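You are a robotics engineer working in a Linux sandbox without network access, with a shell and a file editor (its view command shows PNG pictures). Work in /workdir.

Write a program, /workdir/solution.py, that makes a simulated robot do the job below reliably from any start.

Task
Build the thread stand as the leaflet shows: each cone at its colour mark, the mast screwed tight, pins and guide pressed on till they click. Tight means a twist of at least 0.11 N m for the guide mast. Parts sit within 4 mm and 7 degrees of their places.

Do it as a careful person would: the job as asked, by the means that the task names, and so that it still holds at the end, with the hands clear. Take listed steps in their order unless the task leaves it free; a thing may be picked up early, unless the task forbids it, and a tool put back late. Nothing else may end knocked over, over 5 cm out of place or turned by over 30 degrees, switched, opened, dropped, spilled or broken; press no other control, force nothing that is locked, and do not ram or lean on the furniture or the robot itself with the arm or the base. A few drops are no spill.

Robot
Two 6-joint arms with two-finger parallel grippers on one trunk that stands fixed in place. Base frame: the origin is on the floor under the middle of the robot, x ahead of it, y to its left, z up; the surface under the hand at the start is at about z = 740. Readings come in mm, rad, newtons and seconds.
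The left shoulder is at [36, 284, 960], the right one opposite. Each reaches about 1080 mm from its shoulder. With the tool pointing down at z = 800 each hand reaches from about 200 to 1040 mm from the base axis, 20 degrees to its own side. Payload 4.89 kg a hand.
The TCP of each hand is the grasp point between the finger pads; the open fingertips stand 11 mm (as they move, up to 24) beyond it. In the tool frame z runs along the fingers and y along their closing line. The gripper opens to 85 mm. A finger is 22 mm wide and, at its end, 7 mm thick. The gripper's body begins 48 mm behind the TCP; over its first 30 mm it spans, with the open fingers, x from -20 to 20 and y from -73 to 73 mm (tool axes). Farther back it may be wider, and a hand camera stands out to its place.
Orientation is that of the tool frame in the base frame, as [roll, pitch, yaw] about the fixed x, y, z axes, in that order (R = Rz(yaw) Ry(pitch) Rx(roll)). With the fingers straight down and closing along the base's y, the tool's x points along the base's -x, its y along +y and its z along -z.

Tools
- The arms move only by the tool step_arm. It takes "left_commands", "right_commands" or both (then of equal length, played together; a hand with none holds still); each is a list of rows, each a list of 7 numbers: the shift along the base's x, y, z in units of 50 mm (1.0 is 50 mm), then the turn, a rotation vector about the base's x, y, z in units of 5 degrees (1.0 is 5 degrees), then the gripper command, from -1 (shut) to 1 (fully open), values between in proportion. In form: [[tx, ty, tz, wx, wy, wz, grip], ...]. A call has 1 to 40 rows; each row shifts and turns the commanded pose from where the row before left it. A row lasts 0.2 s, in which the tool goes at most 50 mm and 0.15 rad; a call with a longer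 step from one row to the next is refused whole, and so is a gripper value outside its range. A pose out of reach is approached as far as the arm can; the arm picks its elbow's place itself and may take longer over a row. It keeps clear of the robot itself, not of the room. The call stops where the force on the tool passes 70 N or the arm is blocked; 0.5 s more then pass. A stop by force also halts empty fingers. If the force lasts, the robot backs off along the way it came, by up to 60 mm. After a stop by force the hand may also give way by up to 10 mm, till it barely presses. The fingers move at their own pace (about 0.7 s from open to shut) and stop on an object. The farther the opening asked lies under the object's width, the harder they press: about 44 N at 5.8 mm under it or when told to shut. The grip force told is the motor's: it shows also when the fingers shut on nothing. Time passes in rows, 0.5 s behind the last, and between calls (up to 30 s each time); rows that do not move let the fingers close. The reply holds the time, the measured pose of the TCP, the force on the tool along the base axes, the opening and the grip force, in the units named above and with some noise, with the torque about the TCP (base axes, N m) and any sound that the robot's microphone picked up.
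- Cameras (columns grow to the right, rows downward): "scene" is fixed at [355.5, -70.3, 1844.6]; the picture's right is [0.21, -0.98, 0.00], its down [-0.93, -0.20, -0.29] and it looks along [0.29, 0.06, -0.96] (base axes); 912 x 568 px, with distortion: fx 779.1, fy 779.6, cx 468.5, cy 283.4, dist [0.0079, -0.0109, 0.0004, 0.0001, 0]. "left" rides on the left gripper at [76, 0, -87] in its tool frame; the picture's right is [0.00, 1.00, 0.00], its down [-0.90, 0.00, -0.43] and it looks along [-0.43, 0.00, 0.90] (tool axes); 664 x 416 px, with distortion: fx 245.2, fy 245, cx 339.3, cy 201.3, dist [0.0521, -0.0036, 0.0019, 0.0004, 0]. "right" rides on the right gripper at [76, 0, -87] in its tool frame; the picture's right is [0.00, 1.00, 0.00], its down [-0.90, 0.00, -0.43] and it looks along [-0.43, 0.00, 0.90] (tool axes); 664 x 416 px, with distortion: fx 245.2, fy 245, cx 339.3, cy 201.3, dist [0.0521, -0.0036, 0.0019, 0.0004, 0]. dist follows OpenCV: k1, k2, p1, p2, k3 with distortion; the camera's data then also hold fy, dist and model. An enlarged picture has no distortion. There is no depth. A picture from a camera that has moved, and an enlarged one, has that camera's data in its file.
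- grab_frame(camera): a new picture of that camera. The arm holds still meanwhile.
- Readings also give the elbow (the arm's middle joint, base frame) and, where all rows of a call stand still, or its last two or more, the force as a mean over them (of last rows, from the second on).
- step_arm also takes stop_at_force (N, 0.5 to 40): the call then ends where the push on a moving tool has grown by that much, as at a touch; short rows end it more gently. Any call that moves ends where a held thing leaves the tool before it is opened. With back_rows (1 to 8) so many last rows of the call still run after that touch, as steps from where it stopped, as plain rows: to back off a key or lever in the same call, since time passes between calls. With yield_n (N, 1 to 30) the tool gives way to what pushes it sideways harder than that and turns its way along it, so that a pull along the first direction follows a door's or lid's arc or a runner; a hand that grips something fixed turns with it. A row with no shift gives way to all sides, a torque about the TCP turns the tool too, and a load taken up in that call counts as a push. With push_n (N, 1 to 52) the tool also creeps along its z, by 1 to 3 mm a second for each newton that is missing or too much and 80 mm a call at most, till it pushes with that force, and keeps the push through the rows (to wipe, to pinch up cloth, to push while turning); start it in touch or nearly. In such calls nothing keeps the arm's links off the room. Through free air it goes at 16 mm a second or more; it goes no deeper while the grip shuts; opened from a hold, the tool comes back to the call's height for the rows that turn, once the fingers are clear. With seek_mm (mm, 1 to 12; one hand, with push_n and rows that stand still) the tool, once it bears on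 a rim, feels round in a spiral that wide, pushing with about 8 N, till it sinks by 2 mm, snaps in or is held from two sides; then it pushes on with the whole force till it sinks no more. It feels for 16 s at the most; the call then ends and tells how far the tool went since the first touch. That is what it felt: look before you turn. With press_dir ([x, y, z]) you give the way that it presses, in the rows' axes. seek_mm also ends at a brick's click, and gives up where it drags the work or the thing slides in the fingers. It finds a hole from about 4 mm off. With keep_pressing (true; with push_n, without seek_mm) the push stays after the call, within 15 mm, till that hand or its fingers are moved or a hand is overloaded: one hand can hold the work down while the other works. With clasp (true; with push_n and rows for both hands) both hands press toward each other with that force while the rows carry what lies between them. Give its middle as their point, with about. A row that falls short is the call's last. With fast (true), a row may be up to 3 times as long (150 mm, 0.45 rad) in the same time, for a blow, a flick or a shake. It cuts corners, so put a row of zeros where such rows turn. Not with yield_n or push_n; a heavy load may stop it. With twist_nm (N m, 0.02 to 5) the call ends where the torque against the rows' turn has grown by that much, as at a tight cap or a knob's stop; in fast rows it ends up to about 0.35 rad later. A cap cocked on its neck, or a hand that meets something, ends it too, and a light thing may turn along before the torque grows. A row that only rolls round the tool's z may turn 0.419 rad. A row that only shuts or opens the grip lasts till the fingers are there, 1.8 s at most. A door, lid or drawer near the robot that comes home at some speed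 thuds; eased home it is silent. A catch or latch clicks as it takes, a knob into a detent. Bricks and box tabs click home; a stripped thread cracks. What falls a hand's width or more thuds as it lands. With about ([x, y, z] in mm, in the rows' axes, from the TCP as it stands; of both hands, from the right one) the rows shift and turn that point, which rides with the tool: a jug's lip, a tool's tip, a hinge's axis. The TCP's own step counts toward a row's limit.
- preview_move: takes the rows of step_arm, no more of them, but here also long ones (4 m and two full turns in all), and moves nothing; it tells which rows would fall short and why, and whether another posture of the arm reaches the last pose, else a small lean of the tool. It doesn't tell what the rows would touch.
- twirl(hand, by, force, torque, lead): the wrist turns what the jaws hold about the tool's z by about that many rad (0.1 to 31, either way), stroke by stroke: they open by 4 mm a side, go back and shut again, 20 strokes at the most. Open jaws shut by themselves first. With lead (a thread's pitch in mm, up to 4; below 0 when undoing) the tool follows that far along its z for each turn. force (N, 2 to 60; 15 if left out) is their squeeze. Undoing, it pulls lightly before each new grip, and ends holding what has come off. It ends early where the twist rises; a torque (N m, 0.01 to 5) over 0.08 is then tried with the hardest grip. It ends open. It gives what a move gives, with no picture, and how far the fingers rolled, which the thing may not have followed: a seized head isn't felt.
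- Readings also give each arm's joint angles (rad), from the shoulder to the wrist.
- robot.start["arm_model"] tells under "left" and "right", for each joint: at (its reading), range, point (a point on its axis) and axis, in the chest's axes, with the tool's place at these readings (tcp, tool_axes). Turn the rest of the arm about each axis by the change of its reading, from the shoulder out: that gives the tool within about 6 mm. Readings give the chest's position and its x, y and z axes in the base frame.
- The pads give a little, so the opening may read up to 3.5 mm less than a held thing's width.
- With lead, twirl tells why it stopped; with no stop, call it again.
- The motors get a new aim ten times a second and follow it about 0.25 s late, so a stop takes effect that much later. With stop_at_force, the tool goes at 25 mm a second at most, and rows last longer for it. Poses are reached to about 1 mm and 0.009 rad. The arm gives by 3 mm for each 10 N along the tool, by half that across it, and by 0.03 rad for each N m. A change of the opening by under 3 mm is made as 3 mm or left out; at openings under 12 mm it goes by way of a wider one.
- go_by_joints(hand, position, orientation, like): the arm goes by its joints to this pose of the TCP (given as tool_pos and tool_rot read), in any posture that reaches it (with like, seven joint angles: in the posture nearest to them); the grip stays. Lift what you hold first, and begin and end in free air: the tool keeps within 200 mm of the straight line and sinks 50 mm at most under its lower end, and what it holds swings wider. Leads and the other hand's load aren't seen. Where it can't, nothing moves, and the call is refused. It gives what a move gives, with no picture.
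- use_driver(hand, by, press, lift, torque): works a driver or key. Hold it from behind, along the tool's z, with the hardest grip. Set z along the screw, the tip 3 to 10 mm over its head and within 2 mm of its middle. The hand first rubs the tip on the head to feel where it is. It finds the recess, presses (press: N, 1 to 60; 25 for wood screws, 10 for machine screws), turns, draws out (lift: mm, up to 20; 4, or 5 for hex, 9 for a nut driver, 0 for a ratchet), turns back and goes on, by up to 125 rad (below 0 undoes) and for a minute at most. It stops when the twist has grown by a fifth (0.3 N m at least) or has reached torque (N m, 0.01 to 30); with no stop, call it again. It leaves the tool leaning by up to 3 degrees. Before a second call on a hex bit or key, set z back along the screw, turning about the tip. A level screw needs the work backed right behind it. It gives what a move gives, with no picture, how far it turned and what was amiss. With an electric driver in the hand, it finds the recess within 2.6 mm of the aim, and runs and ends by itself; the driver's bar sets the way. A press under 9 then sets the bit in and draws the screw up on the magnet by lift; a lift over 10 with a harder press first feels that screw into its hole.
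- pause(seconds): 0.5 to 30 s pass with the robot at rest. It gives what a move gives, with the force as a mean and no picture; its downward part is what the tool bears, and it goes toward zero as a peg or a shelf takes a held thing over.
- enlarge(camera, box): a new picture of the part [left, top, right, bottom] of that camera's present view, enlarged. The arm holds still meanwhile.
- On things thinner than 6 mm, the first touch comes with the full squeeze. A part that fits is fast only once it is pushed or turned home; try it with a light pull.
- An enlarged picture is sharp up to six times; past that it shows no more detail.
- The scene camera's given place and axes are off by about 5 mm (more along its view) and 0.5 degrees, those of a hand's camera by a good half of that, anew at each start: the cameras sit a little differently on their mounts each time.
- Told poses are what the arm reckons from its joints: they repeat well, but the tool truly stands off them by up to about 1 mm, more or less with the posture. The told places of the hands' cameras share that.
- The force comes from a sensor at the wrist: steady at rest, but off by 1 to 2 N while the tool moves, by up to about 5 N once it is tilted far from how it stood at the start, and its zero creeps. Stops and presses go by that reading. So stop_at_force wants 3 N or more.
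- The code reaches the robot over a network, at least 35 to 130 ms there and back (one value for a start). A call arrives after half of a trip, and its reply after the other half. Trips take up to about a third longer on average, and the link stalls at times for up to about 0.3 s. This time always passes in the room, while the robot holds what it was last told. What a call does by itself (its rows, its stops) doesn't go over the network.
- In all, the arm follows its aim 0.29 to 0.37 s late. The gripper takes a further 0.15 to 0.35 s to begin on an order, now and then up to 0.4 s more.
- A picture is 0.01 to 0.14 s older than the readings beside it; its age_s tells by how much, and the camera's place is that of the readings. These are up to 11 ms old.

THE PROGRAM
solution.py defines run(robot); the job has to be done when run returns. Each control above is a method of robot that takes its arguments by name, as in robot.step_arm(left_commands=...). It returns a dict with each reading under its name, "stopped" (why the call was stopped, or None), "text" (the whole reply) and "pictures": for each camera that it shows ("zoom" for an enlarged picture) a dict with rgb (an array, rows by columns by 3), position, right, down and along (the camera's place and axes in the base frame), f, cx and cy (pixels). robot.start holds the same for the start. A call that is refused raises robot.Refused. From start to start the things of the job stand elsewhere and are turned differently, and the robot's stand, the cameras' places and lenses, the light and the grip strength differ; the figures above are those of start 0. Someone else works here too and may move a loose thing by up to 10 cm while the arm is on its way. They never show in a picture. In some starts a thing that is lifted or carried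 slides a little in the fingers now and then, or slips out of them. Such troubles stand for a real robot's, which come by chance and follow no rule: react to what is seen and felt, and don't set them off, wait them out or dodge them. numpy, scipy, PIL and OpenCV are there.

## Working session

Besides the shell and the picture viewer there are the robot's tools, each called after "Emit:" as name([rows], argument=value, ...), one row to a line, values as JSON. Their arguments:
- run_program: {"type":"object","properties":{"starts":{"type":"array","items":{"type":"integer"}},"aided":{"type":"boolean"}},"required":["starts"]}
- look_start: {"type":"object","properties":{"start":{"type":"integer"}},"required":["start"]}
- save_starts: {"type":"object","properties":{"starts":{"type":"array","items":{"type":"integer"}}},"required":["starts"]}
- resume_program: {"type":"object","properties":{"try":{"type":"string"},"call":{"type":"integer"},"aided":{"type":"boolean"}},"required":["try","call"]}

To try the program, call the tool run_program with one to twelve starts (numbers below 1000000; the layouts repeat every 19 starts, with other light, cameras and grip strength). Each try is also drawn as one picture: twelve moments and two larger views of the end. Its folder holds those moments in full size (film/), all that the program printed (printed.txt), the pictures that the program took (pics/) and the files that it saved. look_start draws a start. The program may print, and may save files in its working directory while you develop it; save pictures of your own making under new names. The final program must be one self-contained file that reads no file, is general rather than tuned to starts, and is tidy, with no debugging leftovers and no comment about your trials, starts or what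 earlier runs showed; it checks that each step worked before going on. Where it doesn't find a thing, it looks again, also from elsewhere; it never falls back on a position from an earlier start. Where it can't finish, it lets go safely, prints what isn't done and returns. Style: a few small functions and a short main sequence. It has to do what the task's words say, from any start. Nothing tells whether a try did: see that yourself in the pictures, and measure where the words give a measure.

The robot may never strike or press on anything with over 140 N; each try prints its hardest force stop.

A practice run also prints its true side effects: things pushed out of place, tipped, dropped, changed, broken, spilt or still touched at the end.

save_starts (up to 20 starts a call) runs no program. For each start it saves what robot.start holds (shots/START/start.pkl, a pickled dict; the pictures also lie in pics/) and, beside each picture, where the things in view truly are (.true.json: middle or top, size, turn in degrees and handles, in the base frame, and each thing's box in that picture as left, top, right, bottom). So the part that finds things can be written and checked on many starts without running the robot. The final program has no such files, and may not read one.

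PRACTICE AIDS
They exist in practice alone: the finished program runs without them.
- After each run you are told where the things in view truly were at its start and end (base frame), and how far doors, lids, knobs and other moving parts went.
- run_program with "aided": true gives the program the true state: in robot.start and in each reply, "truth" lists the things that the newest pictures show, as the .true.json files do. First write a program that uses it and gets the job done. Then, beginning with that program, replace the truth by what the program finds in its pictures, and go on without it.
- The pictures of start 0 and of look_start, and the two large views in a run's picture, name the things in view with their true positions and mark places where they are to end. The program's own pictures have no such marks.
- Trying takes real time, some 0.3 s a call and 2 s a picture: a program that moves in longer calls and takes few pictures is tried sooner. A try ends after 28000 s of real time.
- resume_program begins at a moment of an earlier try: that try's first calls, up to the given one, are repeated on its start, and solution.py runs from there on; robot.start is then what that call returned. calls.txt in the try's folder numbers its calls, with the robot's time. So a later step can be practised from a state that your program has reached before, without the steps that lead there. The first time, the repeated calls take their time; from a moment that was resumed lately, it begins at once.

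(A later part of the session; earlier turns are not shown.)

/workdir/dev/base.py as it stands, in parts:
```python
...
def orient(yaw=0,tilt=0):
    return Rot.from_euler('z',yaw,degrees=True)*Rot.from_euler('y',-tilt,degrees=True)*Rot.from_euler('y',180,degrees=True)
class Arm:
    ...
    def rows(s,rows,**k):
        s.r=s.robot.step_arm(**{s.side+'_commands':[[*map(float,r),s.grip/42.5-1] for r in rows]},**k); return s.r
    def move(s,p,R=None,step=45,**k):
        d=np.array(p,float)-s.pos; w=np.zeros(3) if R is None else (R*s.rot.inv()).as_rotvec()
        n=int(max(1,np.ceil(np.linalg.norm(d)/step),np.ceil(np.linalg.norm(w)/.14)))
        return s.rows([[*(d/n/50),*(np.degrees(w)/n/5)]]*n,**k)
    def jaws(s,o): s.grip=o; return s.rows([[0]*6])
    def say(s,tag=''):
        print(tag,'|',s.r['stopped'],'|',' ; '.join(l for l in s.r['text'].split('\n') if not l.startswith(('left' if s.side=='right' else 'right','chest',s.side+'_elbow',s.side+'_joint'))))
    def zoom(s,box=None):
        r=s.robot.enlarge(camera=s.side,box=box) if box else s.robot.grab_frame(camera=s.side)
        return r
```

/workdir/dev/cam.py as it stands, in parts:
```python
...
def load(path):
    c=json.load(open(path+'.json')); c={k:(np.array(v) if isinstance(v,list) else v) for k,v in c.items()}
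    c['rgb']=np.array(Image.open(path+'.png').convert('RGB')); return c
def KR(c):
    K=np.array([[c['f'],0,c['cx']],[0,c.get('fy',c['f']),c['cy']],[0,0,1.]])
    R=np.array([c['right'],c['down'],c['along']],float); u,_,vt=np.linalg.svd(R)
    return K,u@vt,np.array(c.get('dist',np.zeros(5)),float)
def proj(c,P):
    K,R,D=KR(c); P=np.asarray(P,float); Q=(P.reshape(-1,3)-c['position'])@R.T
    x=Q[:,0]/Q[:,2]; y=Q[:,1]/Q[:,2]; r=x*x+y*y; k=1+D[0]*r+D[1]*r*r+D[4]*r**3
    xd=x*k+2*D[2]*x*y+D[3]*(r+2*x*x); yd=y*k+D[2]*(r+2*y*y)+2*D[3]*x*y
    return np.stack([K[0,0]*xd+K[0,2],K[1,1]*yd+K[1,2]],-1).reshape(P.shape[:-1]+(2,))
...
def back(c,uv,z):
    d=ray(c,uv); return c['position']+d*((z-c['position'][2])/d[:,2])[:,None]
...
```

```bash
cd /workdir; cut -c1-420 runs/003_start0/printed.txt | head -14; ls runs/003_start0/pics | grep png; head -20 runs/003_start0/calls.txt | cut -c1-200
cat > dev/mont.py <<'E'
import sys
from PIL import Image, ImageDraw
out,cols,*fs=sys.argv[1:]; cols=int(cols)
W,H=(664,416)
M=Image.new('RGB',(W*cols,H*((len(fs)+cols-1)//cols)))
for i,f in enumerate(fs):
    im=Image.open(f).convert('RGB'); im.thumbnail((W,H)); ImageDraw.Draw(im).text((3,3),f.split('/')[-1],fill=(255,0,255),font_size=16); M.paste(im,(i%cols*W,i//cols*H))
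M.save(out)
E
python3 dev/mont.py view/m.png 3 $(ls runs/003_start0/pics/*.png | grep -v 000_)
```

```text
r | None | time_s: 1.7 ; right_tool_pos: [559.7, -480.3, 1100.0] ; right_tool_rot: [3.14, 0.004, 3.141] ; right_ft_force: [0.0, -0.3, 0.2] ; right_wrist_torque: [0.04, 0.03, 0.0] ; right_opening: 85.3 ; right_grip_force: 0.0 ; right joints allow a turn about the tool's z of: [3.316, -2.618]
dict_keys(['stopped', 'text', 'time_s', 'left_tool_pos', 'left_tool_rot', 'left_ft_force', 'left_wrist_torque', 'left_opening', 'left_grip_force', 'left_joint angles', 'left_elbow', 'right_tool_pos', 'right_tool_rot', 'right_ft_force', 'right_wrist_torque', 'right_opening', 'right_grip_force', 'right_joint angles', 'right_elbow', "right joints allow a turn about the tool's z of", 'chest position', 'chest axes', 'pict
 | None | time_s: 3.8 ; left_tool_pos: [649.9, -80.7, 999.7] ; left_tool_rot: [3.136, -0.437, 3.141] ; left_ft_force: [0.4, 1.1, 0.4] ; left_wrist_torque: [-0.1, 0.01, 0.1] ; left_opening: 85.3 ; left_grip_force: 0.0 ; left joints allow a turn about the tool's z of: [3.491, -2.618]
dict_keys(['stopped', 'text', 'taken', 'pictures']) taken
 | None | time_s: 5.5 ; left_tool_pos: [679.6, -79.3, 830.9] ; left_tool_rot: [-3.135, -0.003, 3.142] ; left_ft_force: [0.0, 0.0, 0.0] ; left_wrist_torque: [0.02, -0.01, 0.01] ; left_opening: 85.3 ; left_grip_force: 0.1 ; left joints allow a turn about the tool's z of: [3.491, -2.443]
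 | None | time_s: 8.8 ; left_tool_pos: [650.0, -80.8, 828.7] ; left_tool_rot: [-3.142, 0.002, -1.571] ; left_ft_force: [0.0, -0.1, -0.5] ; left_wrist_torque: [0.03, 0.02, 0.01] ; left_opening: 85.3 ; left_grip_force: 0.2 ; left joints allow a turn about the tool's z of: [5.061, -0.873]
 | None | time_s: 15.1 ; left_tool_pos: [650.0, -80.2, 829.1] ; left_tool_rot: [3.141, -0.002, 1.571] ; left_ft_force: [0.0, 0.1, -0.4] ; left_wrist_torque: [0.02, 0.02, -0.01] ; left_opening: 85.3 ; left_grip_force: 0.1 ; left joints allow a turn about the tool's z of: [1.92, -4.014]
 | None | time_s: 20.7 ; left_tool_pos: [690.1, -30.4, 800.5] ; left_tool_rot: [3.14, 0.003, -3.137] ; left_ft_force: [-0.2, -0.6, 0.0] ; left_mean force: [-0.15, -0.62, -0.06] ; left_wrist_torque: [0.1, -0.03, 0.0] ; left_opening: 0.0 ; left_grip_force: 31.6 ; left joints allow a turn about the tool's z of: [3.491, -2.618]
plate | stopped in row 1 (left hand): the force on the tool changed by as much as was asked; the commanded pose now lies on the row's line, as far along as the tool got | time_s: 22.5 ; left_tool_pos: [689.6, -29.6, 785.2] ; left_tool_rot: [3.141, 0.003, -3.137] ; left_ft_force: [0.0, -0.3, 0.8] ; left_wrist_torque: [0.05, -0.06, 0.01] ; left_opening: 0.0 ; left_grip_force: 34.4 ; left joints allow a turn about the t
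table | stopped in row 2 (left hand): the force on the tool changed by as much as was asked; the commanded pose now lies on the row's line, as far along as the tool got | time_s: 27.3 ; left_tool_pos: [669.9, 129.8, 764.0] ; left_tool_rot: [3.14, 0.004, -3.136] ; left_ft_force: [-0.5, -0.1, 1.4] ; left_wrist_torque: [-0.01, -0.04, 0.01] ; left_opening: 0.0 ; left_grip_force: 32.2 ; left joints allow a turn about the 
table30 | stopped in row 1 (left hand): the force on the tool changed by as much as was asked; the commanded pose now lies on the row's line, as far along as the tool got | time_s: 31.0 ; left_tool_pos: [670.0, 130.2, 763.8] ; left_tool_rot: [-3.141, 0.004, -3.136] ; left_ft_force: [0.3, 0.1, 1.1] ; left_wrist_torque: [0.0, 0.03, 0.0] ; left_opening: 30.0 ; left_grip_force: 0.0 ; left joints allow a turn about the to
table50 | stopped in row 1 (left hand): the force on the tool changed by as much as was asked; the commanded pose now lies on the row's line, as far along as the tool got | time_s: 34.9 ; left_tool_pos: [669.9, 130.4, 761.3] ; left_tool_rot: [-3.141, 0.004, -3.136] ; left_ft_force: [0.0, 0.1, 1.5] ; left_wrist_torque: [-0.01, -0.02, 0.01] ; left_opening: 50.0 ; left_grip_force: 0.1 ; left joints allow a turn about th
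table60 | stopped in row 1 (left hand): the force on the tool changed by as much as was asked; the commanded pose now lies on the row's line, as far along as the tool got | time_s: 38.7 ; left_tool_pos: [670.2, 129.7, 759.1] ; left_tool_rot: [-3.141, 0.004, -3.136] ; left_ft_force: [-0.2, -0.2, 1.4] ; left_wrist_torque: [0.0, -0.04, 0.0] ; left_opening: 59.9 ; left_grip_force: 0.2 ; left joints allow a turn about the
table70 | stopped in row 1 (left hand): the force on the tool changed by as much as was asked; the commanded pose now lies on the row's line, as far along as the tool got | time_s: 42.6 ; left_tool_pos: [669.7, 130.1, 756.5] ; left_tool_rot: [-3.141, 0.004, -3.136] ; left_ft_force: [-0.1, 0.6, 1.7] ; left_wrist_torque: [-0.02, -0.06, 0.0] ; left_opening: 69.9 ; left_grip_force: 0.1 ; left joints allow a turn about th
000_left.png
000_right.png
000_scene.png
003_left.png
006_left.png
007_zoom.png
008_zoom.png
010_left.png
014_left.png
018_left.png
045_left.png
046_zoom.png
050_left.png
052_right.png
055_right.png
1 1.7 s step_arm
2 3.8 s step_arm
3 3.8 s grab_frame
4 5.5 s step_arm
5 5.5 s grab_frame
6 5.6 s enlarge
7 5.7 s enlarge
8 8.8 s step_arm
9 8.9 s grab_frame
10 12.0 s step_arm
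11 15.1 s step_arm
12 15.1 s grab_frame
13 18.2 s step_arm
14 20.7 s step_arm
15 20.8 s grab_frame
16 22.5 s step_arm
17 23.4 s step_arm
18 24.9 s step_arm
19 27.3 s step_arm
20 28.2 s step_arm
```

View /workdir/view/m.png

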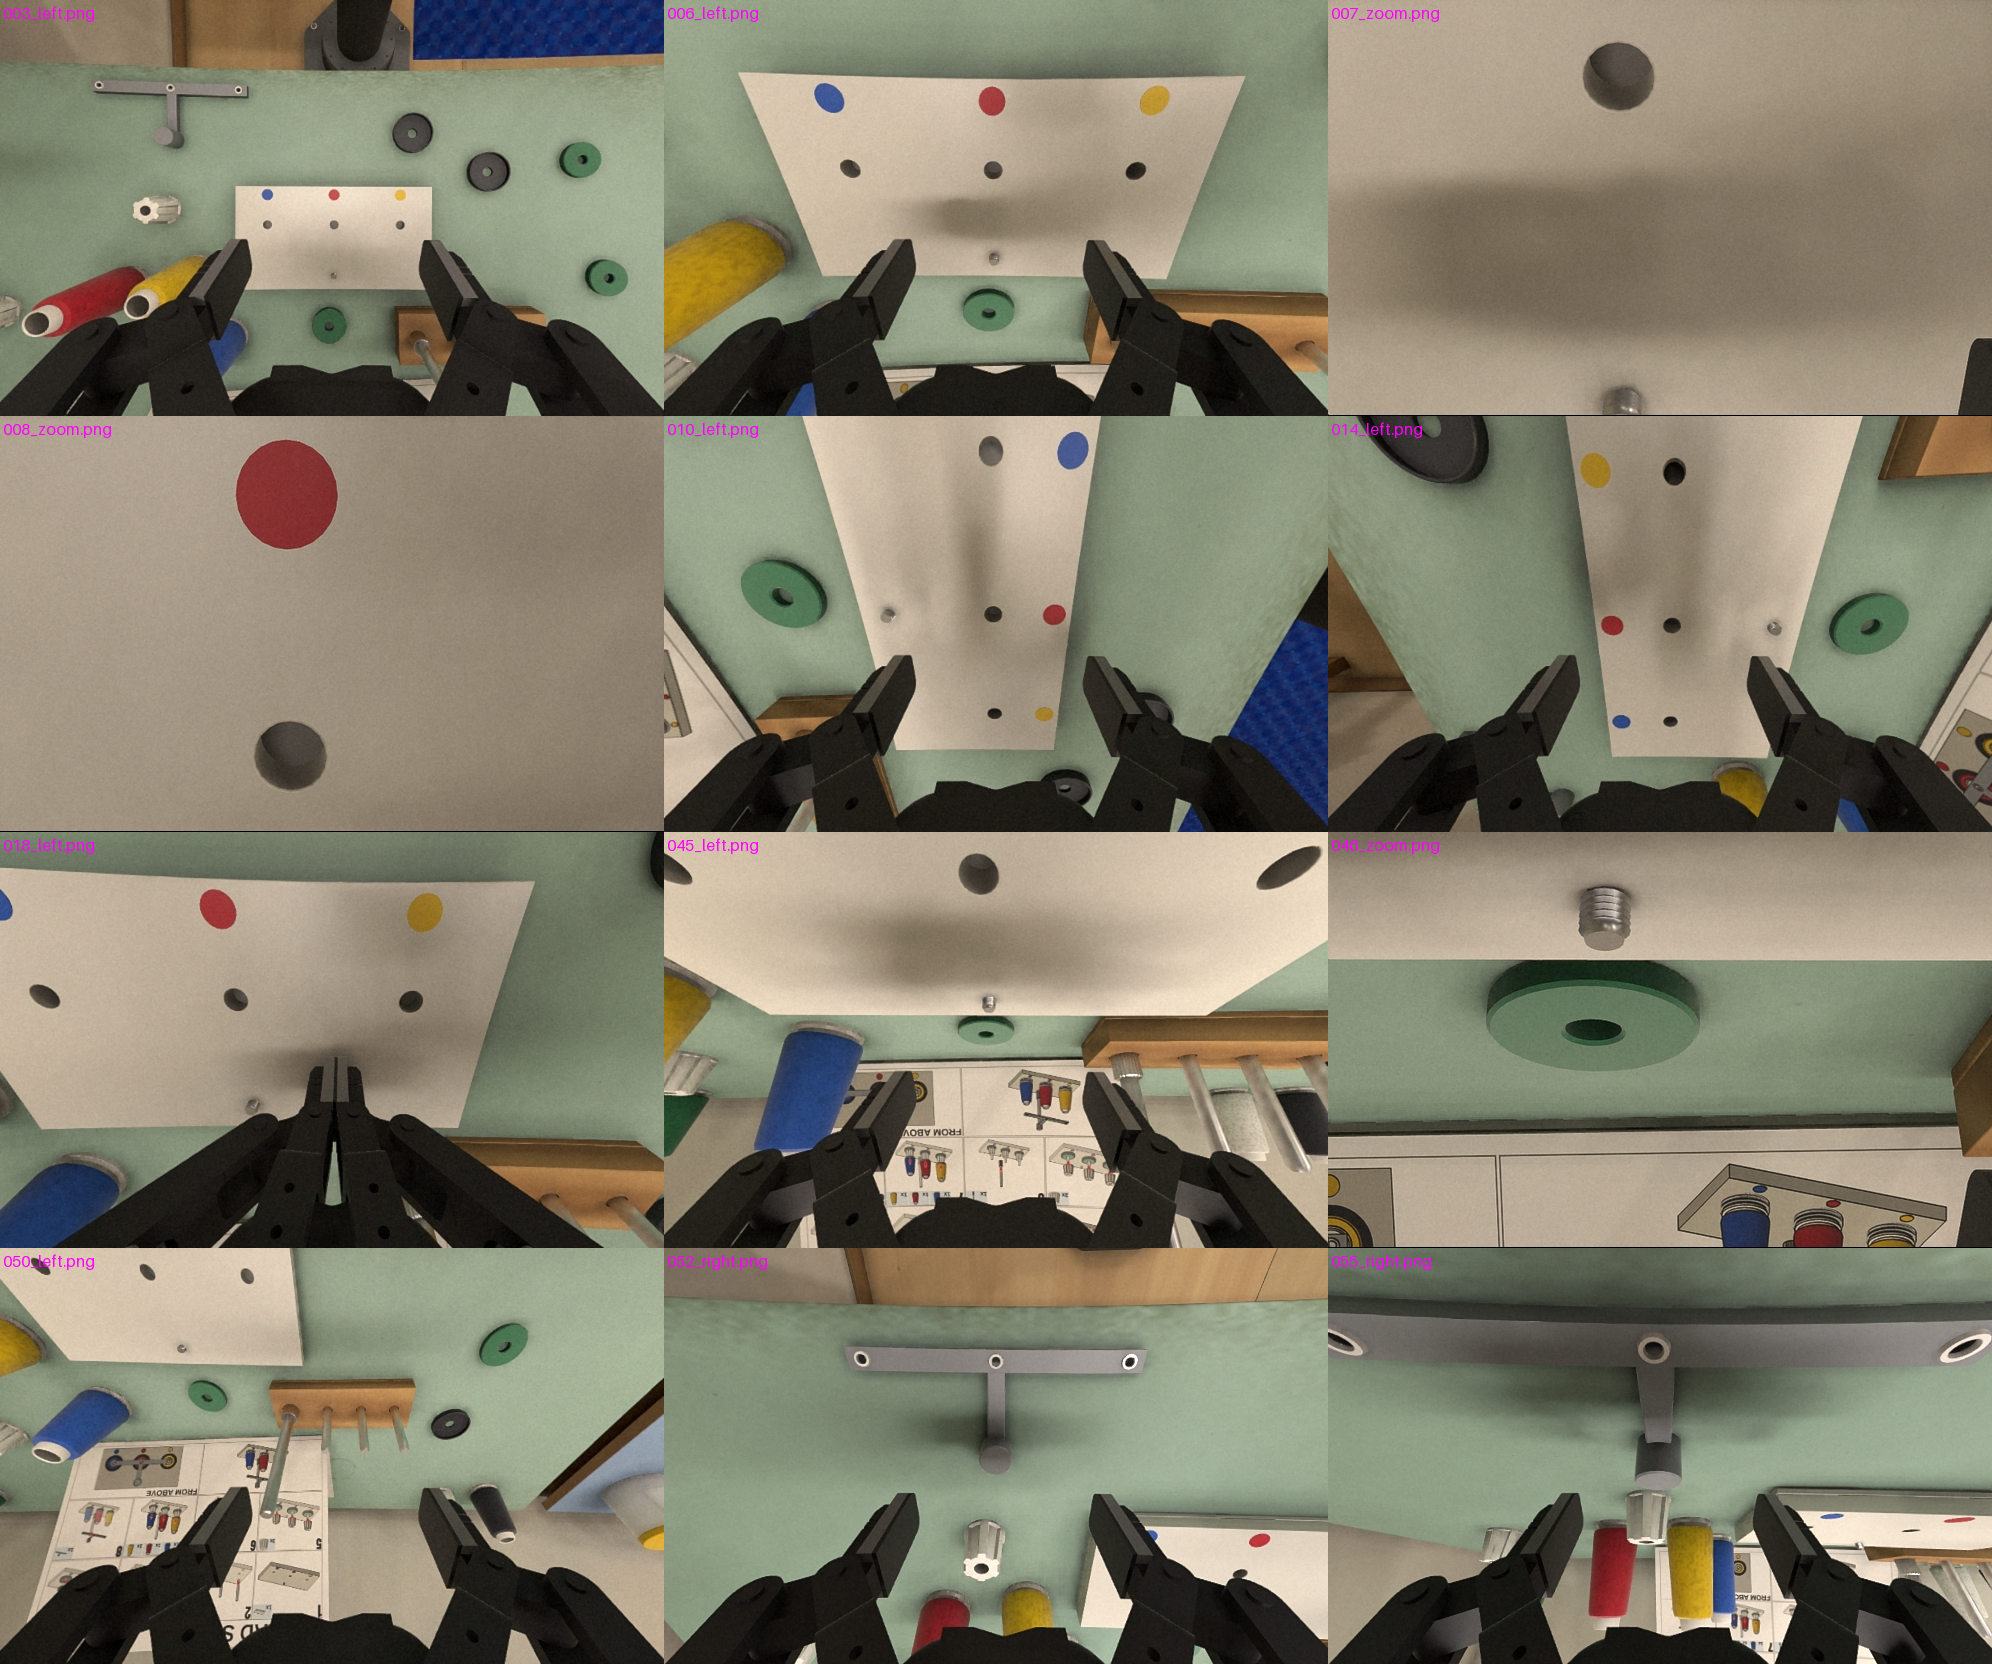

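```bash
cd /workdir; cat >> dev/cam.py <<'E'
from scipy.optimize import least_squares
from scipy.spatial.transform import Rotation as Rot
from scipy.ndimage import gaussian_filter1d
np.set_printoptions(suppress=True,precision=2,linewidth=150)
def rim(c,P,r,band=3,n=72):
    P=np.array(P,float); img=c['rgb'].astype(np.float32)
    for b in (band,band/2,band/3):
        a=np.linspace(0,2*np.pi,n,endpoint=False); U=np.c_[np.cos(a),np.sin(a),0*a]; t=np.linspace(-b,b,61)
        uv=proj(c,P+U[:,None]*(r+t)[None,:,None]).astype(np.float32)
        s=cv2.remap(img,uv[...,0],uv[...,1],cv2.INTER_CUBIC,borderMode=cv2.BORDER_REPLICATE)
        g=np.linalg.norm(gaussian_filter1d(s,3,axis=1,order=1,mode='nearest'),axis=2)
        E=(P+U*(r+t[g.argmax(1)])[:,None])[:,:2]
        f=least_squares(lambda q:np.linalg.norm(E-q[:2],axis=1)-q[2],[*P[:2],r],loss='cauchy',f_scale=.2)
        P[:2]=f.x[:2]; r=f.x[2]
    return P,r,np.median(abs(f.fun))
def fixed(c,q):
    K,R,D=KR(c); d=dict(c); d['position']=c['position']+q[:3]@R
    R2=Rot.from_rotvec(q[3:6]/100).as_matrix()@R; d['right'],d['down'],d['along']=R2; return d
E
cat > dev/a2.py <<'E'
import sys; sys.path.insert(0,'dev')
from cam import *
run='runs/003_start0/pics/'
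obs=[]
feat=[(dx,dy,r) for dy in(-95,0,95) for dx,r in((0,6.3),(-42.5,8))]
for n in ('003_left','006_left','010_left','014_left','018_left','045_left','050_left'):
    c=load(run+n)
    for i,(dx,dy,r) in enumerate(feat):
        P=np.array([649+dx,-80+dy,761.]); uv=proj(c,P)
        if not(20<uv[0]<644 and 20<uv[1]<320): continue
        Q,rr,e=rim(c,P,r,5); 
        if e<.25: obs.append((c,i,proj(c,Q),n,rr))
def res(q,show=False):
    out=[]
    for c,i,uv,n,rr in obs:
        dx,dy,_=feat[i]; a=q[9]/100; d=np.array([q[10] if dx else 0,dy/95*q[11]])
        P=q[6:8]+np.array([[np.cos(a),-np.sin(a)],[np.sin(a),np.cos(a)]])@d
        e=back(fixed(c,q),uv,q[8])[0,:2]-P; out+=list(e)
        if show: print(n,i,e,round(rr,2))
    return np.array(out)
f=least_squares(res,[0]*6+[649,-80,761,0,-42.5,95.]); print(f.x,f.fun.std()); res(f.x,True)
np.save('dev/q0.npy',f.x)
E
python3 dev/a2.py
```

```text
[  0.59   1.19  -3.81   0.19  -0.68  -0.   653.63 -84.81 761.89  -0.34 -42.93  94.59] 0.027478173702559356
003_left 0 [0.   0.06] 6.23
003_left 1 [-0.01 -0.04] 7.8
006_left 0 [ 0.03 -0.02] 6.19
014_left 0 [-0.04  0.01] 6.06
014_left 1 [-0.   -0.01] 7.78
014_left 2 [0.03 0.03] 6.15
014_left 3 [ 0.01 -0.04] 7.75
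018_left 0 [-0.03  0.01] 6.17
```

```bash
cd /workdir; sed -i 's/649+dx,-80+dy,761./653+dx,-84+dy,762./; s/r,5)/r,4)/' dev/a2.py; python3 dev/a2.py
```

```text
[  1.68   0.09  -2.6    0.48  -0.23   0.65 653.85 -84.74 760.86   0.07 -42.92  94.83] 0.13375685791802538
003_left 0 [ 0.03 -0.13] 6.21
003_left 1 [-0.09 -0.33] 7.81
003_left 2 [0.04 0.16] 6.27
003_left 3 [-0.07 -0.11] 7.77
003_left 4 [0.02 0.08] 6.2
003_left 5 [-0.17  0.02] 7.87
006_left 0 [-0.11  0.16] 6.15
006_left 1 [ 0.03 -0.03] 7.78
006_left 2 [-0.15 -0.  ] 6.15
006_left 3 [ 0.03 -0.09] 7.74
006_left 4 [-0.13 -0.12] 6.11
006_left 5 [-0.05 -0.03] 7.84
010_left 0 [-0.12  0.24] 6.27
010_left 1 [-0.09  0.1 ] 7.79
010_left 2 [0.02 0.04] 6.12
010_left 3 [-0.1   0.25] 7.76
010_left 4 [-0.01  0.22] 6.04
014_left 0 [0.06 0.24] 6.02
014_left 1 [ 0.03 -0.06] 7.72
014_left 2 [0.14 0.18] 6.1
014_left 3 [ 0.14 -0.04] 7.7
014_left 4 [ 0.14 -0.  ] 6.11
014_left 5 [ 0.26 -0.1 ] 7.78
018_left 0 [ 0.04 -0.15] 6.13
018_left 2 [ 0.03 -0.2 ] 6.16
018_left 3 [ 0.05 -0.34] 7.76
018_left 4 [ 0.04 -0.12] 6.13
018_left 5 [ 0.03 -0.04] 7.79
045_left 2 [-0.22 -0.12] 6.07
050_left 2 [0.14 0.2 ] 6.17
050_left 4 [0.02 0.13] 6.15
```

```bash
cd /workdir; cat >> dev/base.py <<'E'
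def brief(s,tag=''):
    r=s.r; h=s.side
    extra=[l for l in r['text'].split('\n') if not l.startswith(('left','right','chest','time_s'))]
    print(tag,'t',r['time_s'],s.pos,'F',r[h+'_ft_force'],'T',r[h+'_wrist_torque'],'o',r[h+'_opening'],r[h+'_grip_force'],'|',' / '.join(e[:230] for e in extra), [k for k in r if not k.startswith(('left','right','chest','time_s','stopped','text','pictures','truth'))])
Arm.say=brief
def truth(r,name):
    print('   truth',[(t['centre'],t['tilt'],t['yaw']) for t in r.get('truth',[]) if name in t['name']])
def px(s,P):
    q=s.rot.inv().apply(np.array(P)-s.pos)-[76,0,-87]; x=q[1]; y=q@[-.9026,0,-.4306]; z=q@[-.4306,0,.9026]
    return 339.3+245.2*x/z,201.3+245*y/z
def zoomat(s,P,w=80):
    u,v=px(s,P); return s.zoom([int(u-w),int(v-w*.625),int(u+w),int(v+w*.625)])
E
cat > dev/e2.py <<'E'
def run(robot):
    L=Arm(robot,'left'); R=Arm(robot,'right')
    R.move([560,-480,1100],orient(0,0))
    H=[np.array([653.85,-84.74+95*k,761]) for k in(1,0,-1)]
    L.grip=40
    for k,p in enumerate(([810,182],[811,134],[812,86])):
        O=orient(-90,15)
        L.move([*p,990],O); L.move([*p,900],O)
        if k==0: L.zoom(); zoomat(L,[*p,851])
        L.move([*p,843],O,stop_at_force=8); L.jaws(0); L.say('grip')
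        L.move([*p,880],step=15); L.say('lift'); L.move([*p,970]); truth(L.zoom(),'pin')
        h=H[k]; O=orient(-20,15)
        L.move([*h[:2],970],O); L.move([*h[:2],870],O); L.move([*h[:2],865],O); L.say('over'); truth(L.zoom(),'pin'); zoomat(L,h)
        if k==0:
            L.move([*h[:2],835],step=5,stop_at_force=4); L.say('touch')
            for i in range(8):
                L.rows([[0,0,-1.5/50,0,0,0]]); L.say('push')
                if L.r['left_ft_force'][2]>32: break
        elif k==1:
            L.move([*h[:2],825],step=5,stop_at_force=35); L.say('press')
        else:
            L.move([h[0]+2.5,h[1],865]); L.move([h[0]+2.5,h[1],835],step=5,stop_at_force=4); L.say('touch')
            L.rows([[0]*6]*3,push_n=35,seek_mm=5,press_dir=[0,0,-1]); L.say('seek')
        L.jaws(40); L.say('open'); L.move([*h[:2],900]); truth(L.zoom(),'pin'); L.move([*h[:2],990])
    for name,ps,z,o in (('dish',([577,143],[519,32],[856,284]),761,75),('pad',([806,-91],[560,271],[729,307]),762.5,70)):
      for k,p in enumerate(ps):
        O=orient(0,0); L.grip=o
        L.move([*p,990],O); L.move([*p,820],O)
        if k==0: L.zoom()
        L.move([*p,z+(1 if name=='dish' else 0.5)],O,stop_at_force=8); L.say('down'); L.jaws(0); L.say('grip')
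        L.move([*p,990]); h=H[k]; L.move([*h[:2],990]); L.move([*h[:2],880],O); L.move([*h[:2],875],O); truth(L.zoom(),name); zoomat(L,[*h[:2],855],100)
        L.move([*h[:2],790],step=10,stop_at_force=4); L.say('on'); L.move(L.pos+[0,0,2]); L.jaws(o); L.say('rel'); L.move([*h[:2],900]); truth(L.zoom(),name); L.move([*h[:2],990])
    L.grip=85; L.move([600,200,950],orient(90,0)); R.move([600,-130,1000],orient(90,60)); R.zoom(); L.move([600,200,950],orient(0,0)); R.zoom(); L.jaws(12); R.zoom()
    R.move([560,-380,1100],orient(0,0)); L.move([560,350,1050])
E
cat dev/base.py dev/e2.py > solution.py
```

```text
(no output)
```

Emit:
run_program(starts=[0], aided=true)

```text
start 0: the program ran to its end; ended at 240 s after 171 calls; force stops 0; side effects: none; picture: runs/004_start0/film.png
truly, at the start (base frame, mm): spool dish middle [577.0, 143.0, 745.0], turned -148.0 degrees; felt pad middle [806.0, -91.0, 744.0], turned 76.0 degrees; cone holder middle [634.0, -332.0, 760.0], turned -92.0 degrees; yellow thread cone middle [730.0, -286.0, 795.0], turned -30.0 degrees; spool dish middle [519.0, 32.0, 745.0], turned -31.0 degrees; felt pad middle [560.0, 271.0, 744.0], turned -52.0 degrees; cone holder middle [776.0, -545.0, 760.0], turned -90.0 degrees; red thread cone middle [744.0, -380.0, 795.0], turned -16.0 degrees; spool dish middle [856.0, 284.0, 745.0], turned -34.0 degrees; felt pad middle [729.0, 307.0, 744.0], turned -164.0 degrees; cone holder middle [881.0, -425.0, 760.0], turned 4.0 degrees; blue thread cone middle [822.0, -240.0, 795.0], turned 87.0 degrees; spool pin middle [810.0, 182.0, 798.0], turned -89.0 degrees; spool pin middle [811.0, 134.0, 798.0], turned -89.0 degrees; spool pin middle [812.0, 86.0, 798.0], turned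 -89.0 degrees; guide mast middle [813.0, 32.0, 841.0], turned -89.0 degrees
truly, at the end (base frame, mm): spool dish middle [649.0, 9.0, 775.0], turned -146.0 degrees; felt pad middle [647.0, 9.0, 778.0], turned 70.0 degrees; cone holder middle [634.0, -332.0, 760.0], turned -92.0 degrees; yellow thread cone middle [730.0, -286.0, 795.0], turned -30.0 degrees; spool dish middle [648.0, -84.0, 775.0], turned -33.0 degrees; felt pad middle [647.0, -84.0, 777.0], turned -60.0 degrees; cone holder middle [776.0, -545.0, 760.0], turned -90.0 degrees; red thread cone middle [744.0, -380.0, 795.0], turned -16.0 degrees; spool dish middle [655.0, -180.0, 766.0], turned -34.0 degrees; felt pad middle [655.0, -179.0, 769.0], turned -164.0 degrees; cone holder middle [881.0, -425.0, 760.0], turned 4.0 degrees; blue thread cone middle [822.0, -240.0, 795.0], turned 87.0 degrees; spool pin middle [704.0, 12.0, 767.0], turned -89.0 degrees; spool pin middle [700.0, -86.0, 772.0], turned -59.0 degrees; spool pin middle [655.0, -180.0, 799.0], turned -19.0 degrees; guide mast middle [813.0, 32.0, 841.0], turned -89.0 degrees
r along as the tool got []
rel t 149.2 [ 654.4 -179.9  806.1] F [-0.2, -0.1, -0.2] T [0.02, -0.02, 0.0] o 75.6 0.1 |  []
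   truth [([652.0, 9.0, 775.0], 20, -146.0), ([651.0, -84.0, 775.0], 20, -33.0), ([655.0, -180.0, 766.0], 0, -34.0)]
down t 159.4 [806.2 -90.6 763.5] F [-0.2, -0.4, 0.6] T [0.06, -0.03, 0.0] o 70.7 0.1 |  []
grip t 161.6 [805.9 -90.3 764.4] F [-0.1, 0.1, 2.9] T [0.02, 0.0, -0.01] o 31.3 43.7 |  []
   truth [([653.0, 10.0, 855.0], 0, 70.0), ([560.0, 271.0, 744.0], 0, -52.0), ([729.0, 307.0, 744.0], 0, -164.0)]
on t 171.5 [653.5   9.6 806.5] F [-0.4, -0.1, 0.4] T [0.03, -0.09, 0.02] o 31.3 43.6 | stopped in row 9 (left hand): the force on the tool changed by as much as was asked; the commanded pose now lies on the row's line, as far along as the tool got []
rel t 173.8 [654.4   9.8 809. ] F [0.0, 0.2, -0.2] T [-0.01, -0.02, 0.0] o 69.9 0.1 |  []
   truth [([647.0, 9.0, 778.0], 20, 70.0), ([560.0, 271.0, 744.0], 0, -52.0), ([729.0, 307.0, 744.0], 0, -164.0)]
down t 182.8 [560.4 271.4 762.8] F [0.0, -0.2, -0.4] T [0.04, 0.0, 0.0] o 69.9 0.1 |  []
grip t 185.6 [560.5 271.1 764.5] F [-0.8, 0.3, 5.0] T [-0.01, 0.07, 0.0] o 32.7 40.6 |  []
   truth [([647.0, 9.0, 778.0], 20, 70.0), ([653.0, -84.0, 855.0], 0, -55.0), ([729.0, 307.0, 744.0], 0, -164.0)]
on t 196.2 [655.  -85.2 808.9] F [0.1, -0.3, 0.6] T [0.06, -0.03, 0.01] o 32.7 40.1 | stopped in row 9 (left hand): the force on the tool changed by as much as was asked; the commanded pose now lies on the row's line, as far along as the tool got []
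rel t 198.6 [654.2 -85.4 810.7] F [0.2, 0.0, -0.2] T [0.02, 0.02, -0.01] o 70.7 0.0 |  []
   truth [([647.0, 9.0, 778.0], 20, 70.0), ([647.0, -84.0, 777.0], 19, -60.0), ([729.0, 307.0, 744.0], 0, -164.0)]
down t 208.1 [728.9 306.3 763.1] F [-0.3, -0.1, 0.2] T [0.03, -0.03, 0.02] o 70.7 0.0 |  []
grip t 210.3 [729.  307.  763.8] F [-0.1, -0.3, 3.0] T [0.02, -0.03, 0.0] o 31.3 39.0 |  []
   truth [([647.0, 9.0, 778.0], 20, 70.0), ([647.0, -84.0, 777.0], 19, -60.0), ([654.0, -180.0, 856.0], 1, -158.0)]
on t 218.6 [ 654.1 -179.8  875.5] F [-0.2, 0.0, 1.3] T [-0.01, -0.04, 0.0] o 31.3 38.6 | stopped in row 1 (left hand): the force on the tool changed by as much as was asked; the commanded pose now lies on the row's line, as far along as the tool got []
rel t 221.0 [ 654.1 -180.1  877.5] F [0.0, 0.1, -0.1] T [-0.01, -0.01, 0.0] o 69.9 0.1 |  []
   truth [([647.0, 9.0, 778.0], 20, 70.0), ([647.0, -84.0, 777.0], 19, -60.0), ([655.0, -179.0, 769.0], 0, -164.0)]
```

```bash
cd /workdir; cut -c1-450 runs/004_start0/printed.txt | sed 's/the force on the tool changed by as much as was asked; the commanded pose now lies on the row.s line, as far along as the tool got/FORCE/'; ls runs/004_start0/pics | grep png | tr '\n' ' '
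```

```text
grip t 10.7 [810.6 182.  842.7] F [-0.4, 0.0, -0.2] T [0.03, -0.03, 0.05] o 11.9 43.4 |  []
lift t 12.1 [809.2 181.9 880. ] F [0.3, -0.1, -1.2] T [0.02, 0.04, 0.01] o 11.9 43.9 |  []
   truth [([810.0, 181.0, 926.0], 0, -89.0), ([811.0, 134.0, 798.0], 0, -89.0), ([812.0, 86.0, 798.0], 0, -89.0)]
over t 18.1 [653.6  10.4 865. ] F [-0.8, -0.8, -0.7] T [0.12, -0.12, 0.06] o 11.9 43.5 |  []
   truth [([654.0, 11.0, 821.0], 0, -19.0), ([811.0, 134.0, 798.0], 0, -89.0), ([812.0, 86.0, 798.0], 0, -89.0)]
touch t 19.7 [653.8  10.1 857.7] F [-0.5, 0.1, 0.0] T [-0.02, -0.09, 0.0] o 11.9 43.8 | stopped in row 4 (left hand): FORCE []
push t 20.5 [653.7  10.1 857.7] F [-0.5, 0.1, 2.1] T [0.01, -0.05, 0.0] o 11.9 43.5 |  []
push t 21.4 [653.8  10.  857.7] F [-1.2, 0.5, 5.6] T [0.02, -0.06, 0.01] o 11.9 44.0 |  []
push t 22.3 [653.8  10.  857.7] F [-1.3, 0.7, 8.1] T [0.03, 0.01, 0.0] o 11.9 43.7 |  []
push t 23.2 [653.9  10.  857.7] F [-1.8, 1.0, 11.9] T [0.07, 0.08, 0.0] o 11.9 43.8 |  []
push t 24.1 [653.9   9.9 857.7] F [-2.1, 1.1, 13.8] T [0.08, 0.1, 0.0] o 11.9 43.8 |  []
push t 25.0 [654.2   9.8 857.6] F [-2.4, 1.2, 17.3] T [0.11, 0.13, 0.0] o 11.9 44.0 |  []
push t 25.9 [654.7   9.6 857.7] F [-2.1, 1.3, 19.0] T [0.11, 0.13, -0.01] o 11.9 43.9 |  []
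push t 26.7 [654.4   9.9 857.7] F [-1.2, 0.9, 22.7] T [0.05, 0.14, -0.01] o 11.9 44.3 |  []
open t 28.6 [654.4   9.9 857.7] F [-0.5, 0.2, -0.5] T [-0.04, -0.1, 0.0] o 40.5 0.0 |  []
   truth [([704.0, 12.0, 767.0], 90, -89.0), ([811.0, 134.0, 798.0], 0, -89.0), ([812.0, 86.0, 798.0], 0, -89.0)]
grip t 39.1 [811.6 134.4 843.1] F [0.3, 0.4, 0.5] T [-0.01, 0.0, 0.03] o 11.9 44.0 |  []
lift t 40.4 [810.9 134.  880.6] F [-0.4, 0.6, -0.6] T [-0.06, -0.06, 0.03] o 11.9 44.2 |  []
   truth [([704.0, 12.0, 767.0], 90, -89.0), ([810.0, 134.0, 925.0], 0, -89.0), ([812.0, 86.0, 798.0], 0, -89.0)]
over t 46.2 [654.5 -84.6 865.3] F [-0.3, -0.1, -1.0] T [0.01, -0.07, 0.02] o 11.9 44.3 |  []
   truth [([704.0, 12.0, 767.0], 90, -89.0), ([654.0, -85.0, 820.0], 0, -19.0), ([812.0, 86.0, 798.0], 0, -89.0)]
press t 48.6 [655.2 -85.5 857.8] F [-0.5, -0.8, 0.3] T [-0.01, -0.17, 0.04] o 11.9 43.8 | stopped in row 8 (left hand): FORCE []
open t 49.9 [653.8 -84.5 857.6] F [-0.6, -0.3, -0.5] T [0.06, -0.11, 0.02] o 40.5 0.1 |  []
   truth [([704.0, 12.0, 767.0], 90, -89.0), ([700.0, -86.0, 772.0], 83, -55.0), ([812.0, 86.0, 798.0], 0, -89.0)]
grip t 60.3 [812.3  86.1 842. ] F [0.0, 0.4, -0.1] T [-0.03, -0.02, 0.04] o 11.9 43.1 |  []
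lift t 61.5 [812.1  86.3 880.7] F [-0.2, -0.3, -0.5] T [0.05, -0.04, 0.02] o 11.9 44.1 |  []
   truth [([704.0, 12.0, 767.0], 90, -89.0), ([700.0, -86.0, 772.0], 83, -55.0), ([811.0, 85.0, 926.0], 0, -89.0)]
over t 67.6 [ 654.  -180.3  865.5] F [-0.4, -0.5, -0.5] T [0.08, -0.06, 0.03] o 11.9 44.3 |  []
   truth [([704.0, 12.0, 767.0], 90, -89.0), ([700.0, -86.0, 772.0], 83, -55.0), ([654.0, -180.0, 822.0], 0, -19.0)]
touch t 70.0 [ 656.6 -179.7  857.1] F [-0.2, -0.4, 0.8] T [0.05, -0.09, 0.03] o 11.9 43.5 | stopped in row 4 (left hand): FORCE []
seek t 75.8 [ 655.  -180.8  843.2] F [-0.3, 0.6, 1.4] T [0.02, -0.09, 0.01] o 11.9 44.1 | the left tool went since the first touch: [-1.8, -0.9, -14.1] / heard: snap / stopped in row 3 (left hand): it sank and bears again, or is held from two sides; the commanded pose is now the measured one ['the left tool went since the first touch', 'heard']
open t 77.3 [ 655.2 -180.6  841.9] F [-0.5, 0.0, -0.5] T [0.01, -0.08, 0.03] o 40.5 0.1 |  []
   truth [([704.0, 12.0, 767.0], 90, -89.0), ([700.0, -86.0, 772.0], 83, -55.0), ([655.0, -180.0, 799.0], 0, -19.0)]
down t 86.5 [577.8 142.9 762.5] F [-0.2, -0.2, 0.2] T [0.05, -0.04, 0.01] o 75.3 0.1 |  []
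grip t 88.4 [577.7 142.9 762.8] F [-0.6, 0.0, -0.1] T [0.01, -0.09, 0.01] o 58.1 43.3 |  []
   truth [([654.0, 11.0, 857.0], 0, -147.0), ([519.0, 32.0, 745.0], 0, -31.0), ([856.0, 284.0, 745.0], 0, -34.0)]
on t 98.3 [654.3   9.2 795.3] F [-0.3, -0.3, 0.8] T [0.04, -0.02, 0.01] o 58.1 43.5 | stopped in row 9 (left hand): FORCE []
rel t 100.7 [654.3   9.1 797.1] F [0.5, -0.3, -0.2] T [0.07, 0.07, 0.0] o 75.6 0.1 |  []
   truth [([652.0, 9.0, 775.0], 20, -146.0), ([519.0, 32.0, 745.0], 0, -31.0), ([856.0, 284.0, 745.0], 0, -34.0)]
down t 109.2 [520.   31.9 762.2] F [-0.1, -0.1, 0.6] T [0.02, -0.01, 0.0] o 75.6 0.0 |  []
grip t 111.3 [520.   31.9 762.4] F [-0.1, -0.2, 0.4] T [0.06, -0.02, 0.0] o 58.1 43.0 |  []
   truth [([652.0, 9.0, 775.0], 20, -146.0), ([654.0, -84.0, 858.0], 0, -31.0), ([856.0, 284.0, 745.0], 0, -34.0)]
on t 121.1 [653.6 -85.4 796.9] F [0.2, -0.1, -0.4] T [0.04, 0.03, 0.01] o 58.1 44.1 | stopped in row 9 (left hand): FORCE []
rel t 123.3 [653.8 -85.3 799.5] F [0.0, -0.2, -0.2] T [0.03, 0.0, 0.0] o 75.6 0.0 |  []
   truth [([652.0, 9.0, 775.0], 20, -146.0), ([651.0, -84.0, 775.0], 20, -33.0), ([856.0, 284.0, 745.0], 0, -34.0)]
down t 133.1 [856.1 283.9 762. ] F [0.1, 0.2, 0.7] T [-0.01, 0.01, 0.02] o 75.6 0.1 |  []
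grip t 135.2 [856.1 283.9 762.3] F [-0.1, -0.1, 0.2] T [0.03, -0.02, 0.03] o 57.5 44.2 |  []
   truth [([652.0, 9.0, 775.0], 20, -146.0), ([651.0, -84.0, 775.0], 20, -33.0), ([654.0, -180.0, 858.0], 0, -34.0)]
on t 146.8 [ 654.9 -179.9  804. ] F [0.3, 0.1, 1.0] T [0.0, 0.02, 0.01] o 57.5 43.4 | stopped in row 9 (left hand): FORCE []
rel t 149.2 [ 654.4 -179.9  806.1] F [-0.2, -0.1, -0.2] T [0.02, -0.02, 0.0] o 75.6 0.1 |  []
   truth [([652.0, 9.0, 775.0], 20, -146.0), ([651.0, -84.0, 775.0], 20, -33.0), ([655.0, -180.0, 766.0], 0, -34.0)]
down t 159.4 [806.2 -90.6 763.5] F [-0.2, -0.4, 0.6] T [0.06, -0.03, 0.0] o 70.7 0.1 |  []
grip t 161.6 [805.9 -90.3 764.4] F [-0.1, 0.1, 2.9] T [0.02, 0.0, -0.01] o 31.3 43.7 |  []
   truth [([653.0, 10.0, 855.0], 0, 70.0), ([560.0, 271.0, 744.0], 0, -52.0), ([729.0, 307.0, 744.0], 0, -164.0)]
on t 171.5 [653.5   9.6 806.5] F [-0.4, -0.1, 0.4] T [0.03, -0.09, 0.02] o 31.3 43.6 | stopped in row 9 (left hand): FORCE []
rel t 173.8 [654.4   9.8 809. ] F [0.0, 0.2, -0.2] T [-0.01, -0.02, 0.0] o 69.9 0.1 |  []
   truth [([647.0, 9.0, 778.0], 20, 70.0), ([560.0, 271.0, 744.0], 0, -52.0), ([729.0, 307.0, 744.0], 0, -164.0)]
down t 182.8 [560.4 271.4 762.8] F [0.0, -0.2, -0.4] T [0.04, 0.0, 0.0] o 69.9 0.1 |  []
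grip t 185.6 [560.5 271.1 764.5] F [-0.8, 0.3, 5.0] T [-0.01, 0.07, 0.0] o 32.7 40.6 |  []
   truth [([647.0, 9.0, 778.0], 20, 70.0), ([653.0, -84.0, 855.0], 0, -55.0), ([729.0, 307.0, 744.0], 0, -164.0)]
on t 196.2 [655.  -85.2 808.9] F [0.1, -0.3, 0.6] T [0.06, -0.03, 0.01] o 32.7 40.1 | stopped in row 9 (left hand): FORCE []
rel t 198.6 [654.2 -85.4 810.7] F [0.2, 0.0, -0.2] T [0.02, 0.02, -0.01] o 70.7 0.0 |  []
   truth [([647.0, 9.0, 778.0], 20, 70.0), ([647.0, -84.0, 777.0], 19, -60.0), ([729.0, 307.0, 744.0], 0, -164.0)]
down t 208.1 [728.9 306.3 763.1] F [-0.3, -0.1, 0.2] T [0.03, -0.03, 0.02] o 70.7 0.0 |  []
grip t 210.3 [729.  307.  763.8] F [-0.1, -0.3, 3.0] T [0.02, -0.03, 0.0] o 31.3 39.0 |  []
   truth [([647.0, 9.0, 778.0], 20, 70.0), ([647.0, -84.0, 777.0], 19, -60.0), ([654.0, -180.0, 856.0], 1, -158.0)]
on t 218.6 [ 654.1 -179.8  875.5] F [-0.2, 0.0, 1.3] T [-0.01, -0.04, 0.0] o 31.3 38.6 | stopped in row 1 (left hand): FORCE []
rel t 221.0 [ 654.1 -180.1  877.5] F [0.0, 0.1, -0.1] T [-0.01, -0.01, 0.0] o 69.9 0.1 |  []
   truth [([647.0, 9.0, 778.0], 20, 70.0), ([647.0, -84.0, 777.0], 19, -60.0), ([655.0, -179.0, 769.0], 0, -164.0)]
000_left.png 000_right.png 000_scene.png 005_left.png 006_zoom.png 012_left.png 017_left.png 018_zoom.png 032_left.png 042_left.png 047_left.png 048_zoom.png 052_left.png 062_left.png 067_left.png 068_zoom.png 075_left.png 080_left.png 089_left.png 090_zoom.png 096_left.png 108_left.png 109_zoom.png 115_left.png 127_left.png 128_zoom.png 134_left.png 139_left.png 147_left.png 148_zoom.png 154_left.png 165_left.png 166_zoom.png 172_left.png 183_left.png 184_zoom.png 190_left.png 194_right.png 197_right.png 199_right.png 
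```

```bash
cd /workdir/runs/004_start0/pics; python3 ../../../dev/mont.py ../../../view/m.png 3 005_left.png 006_zoom.png 017_left.png 018_zoom.png 080_left.png 127_left.png 128_zoom.png 184_zoom.png 190_left.png 194_right.png 197_right.png 199_right.png
```

```text
(no output)
```

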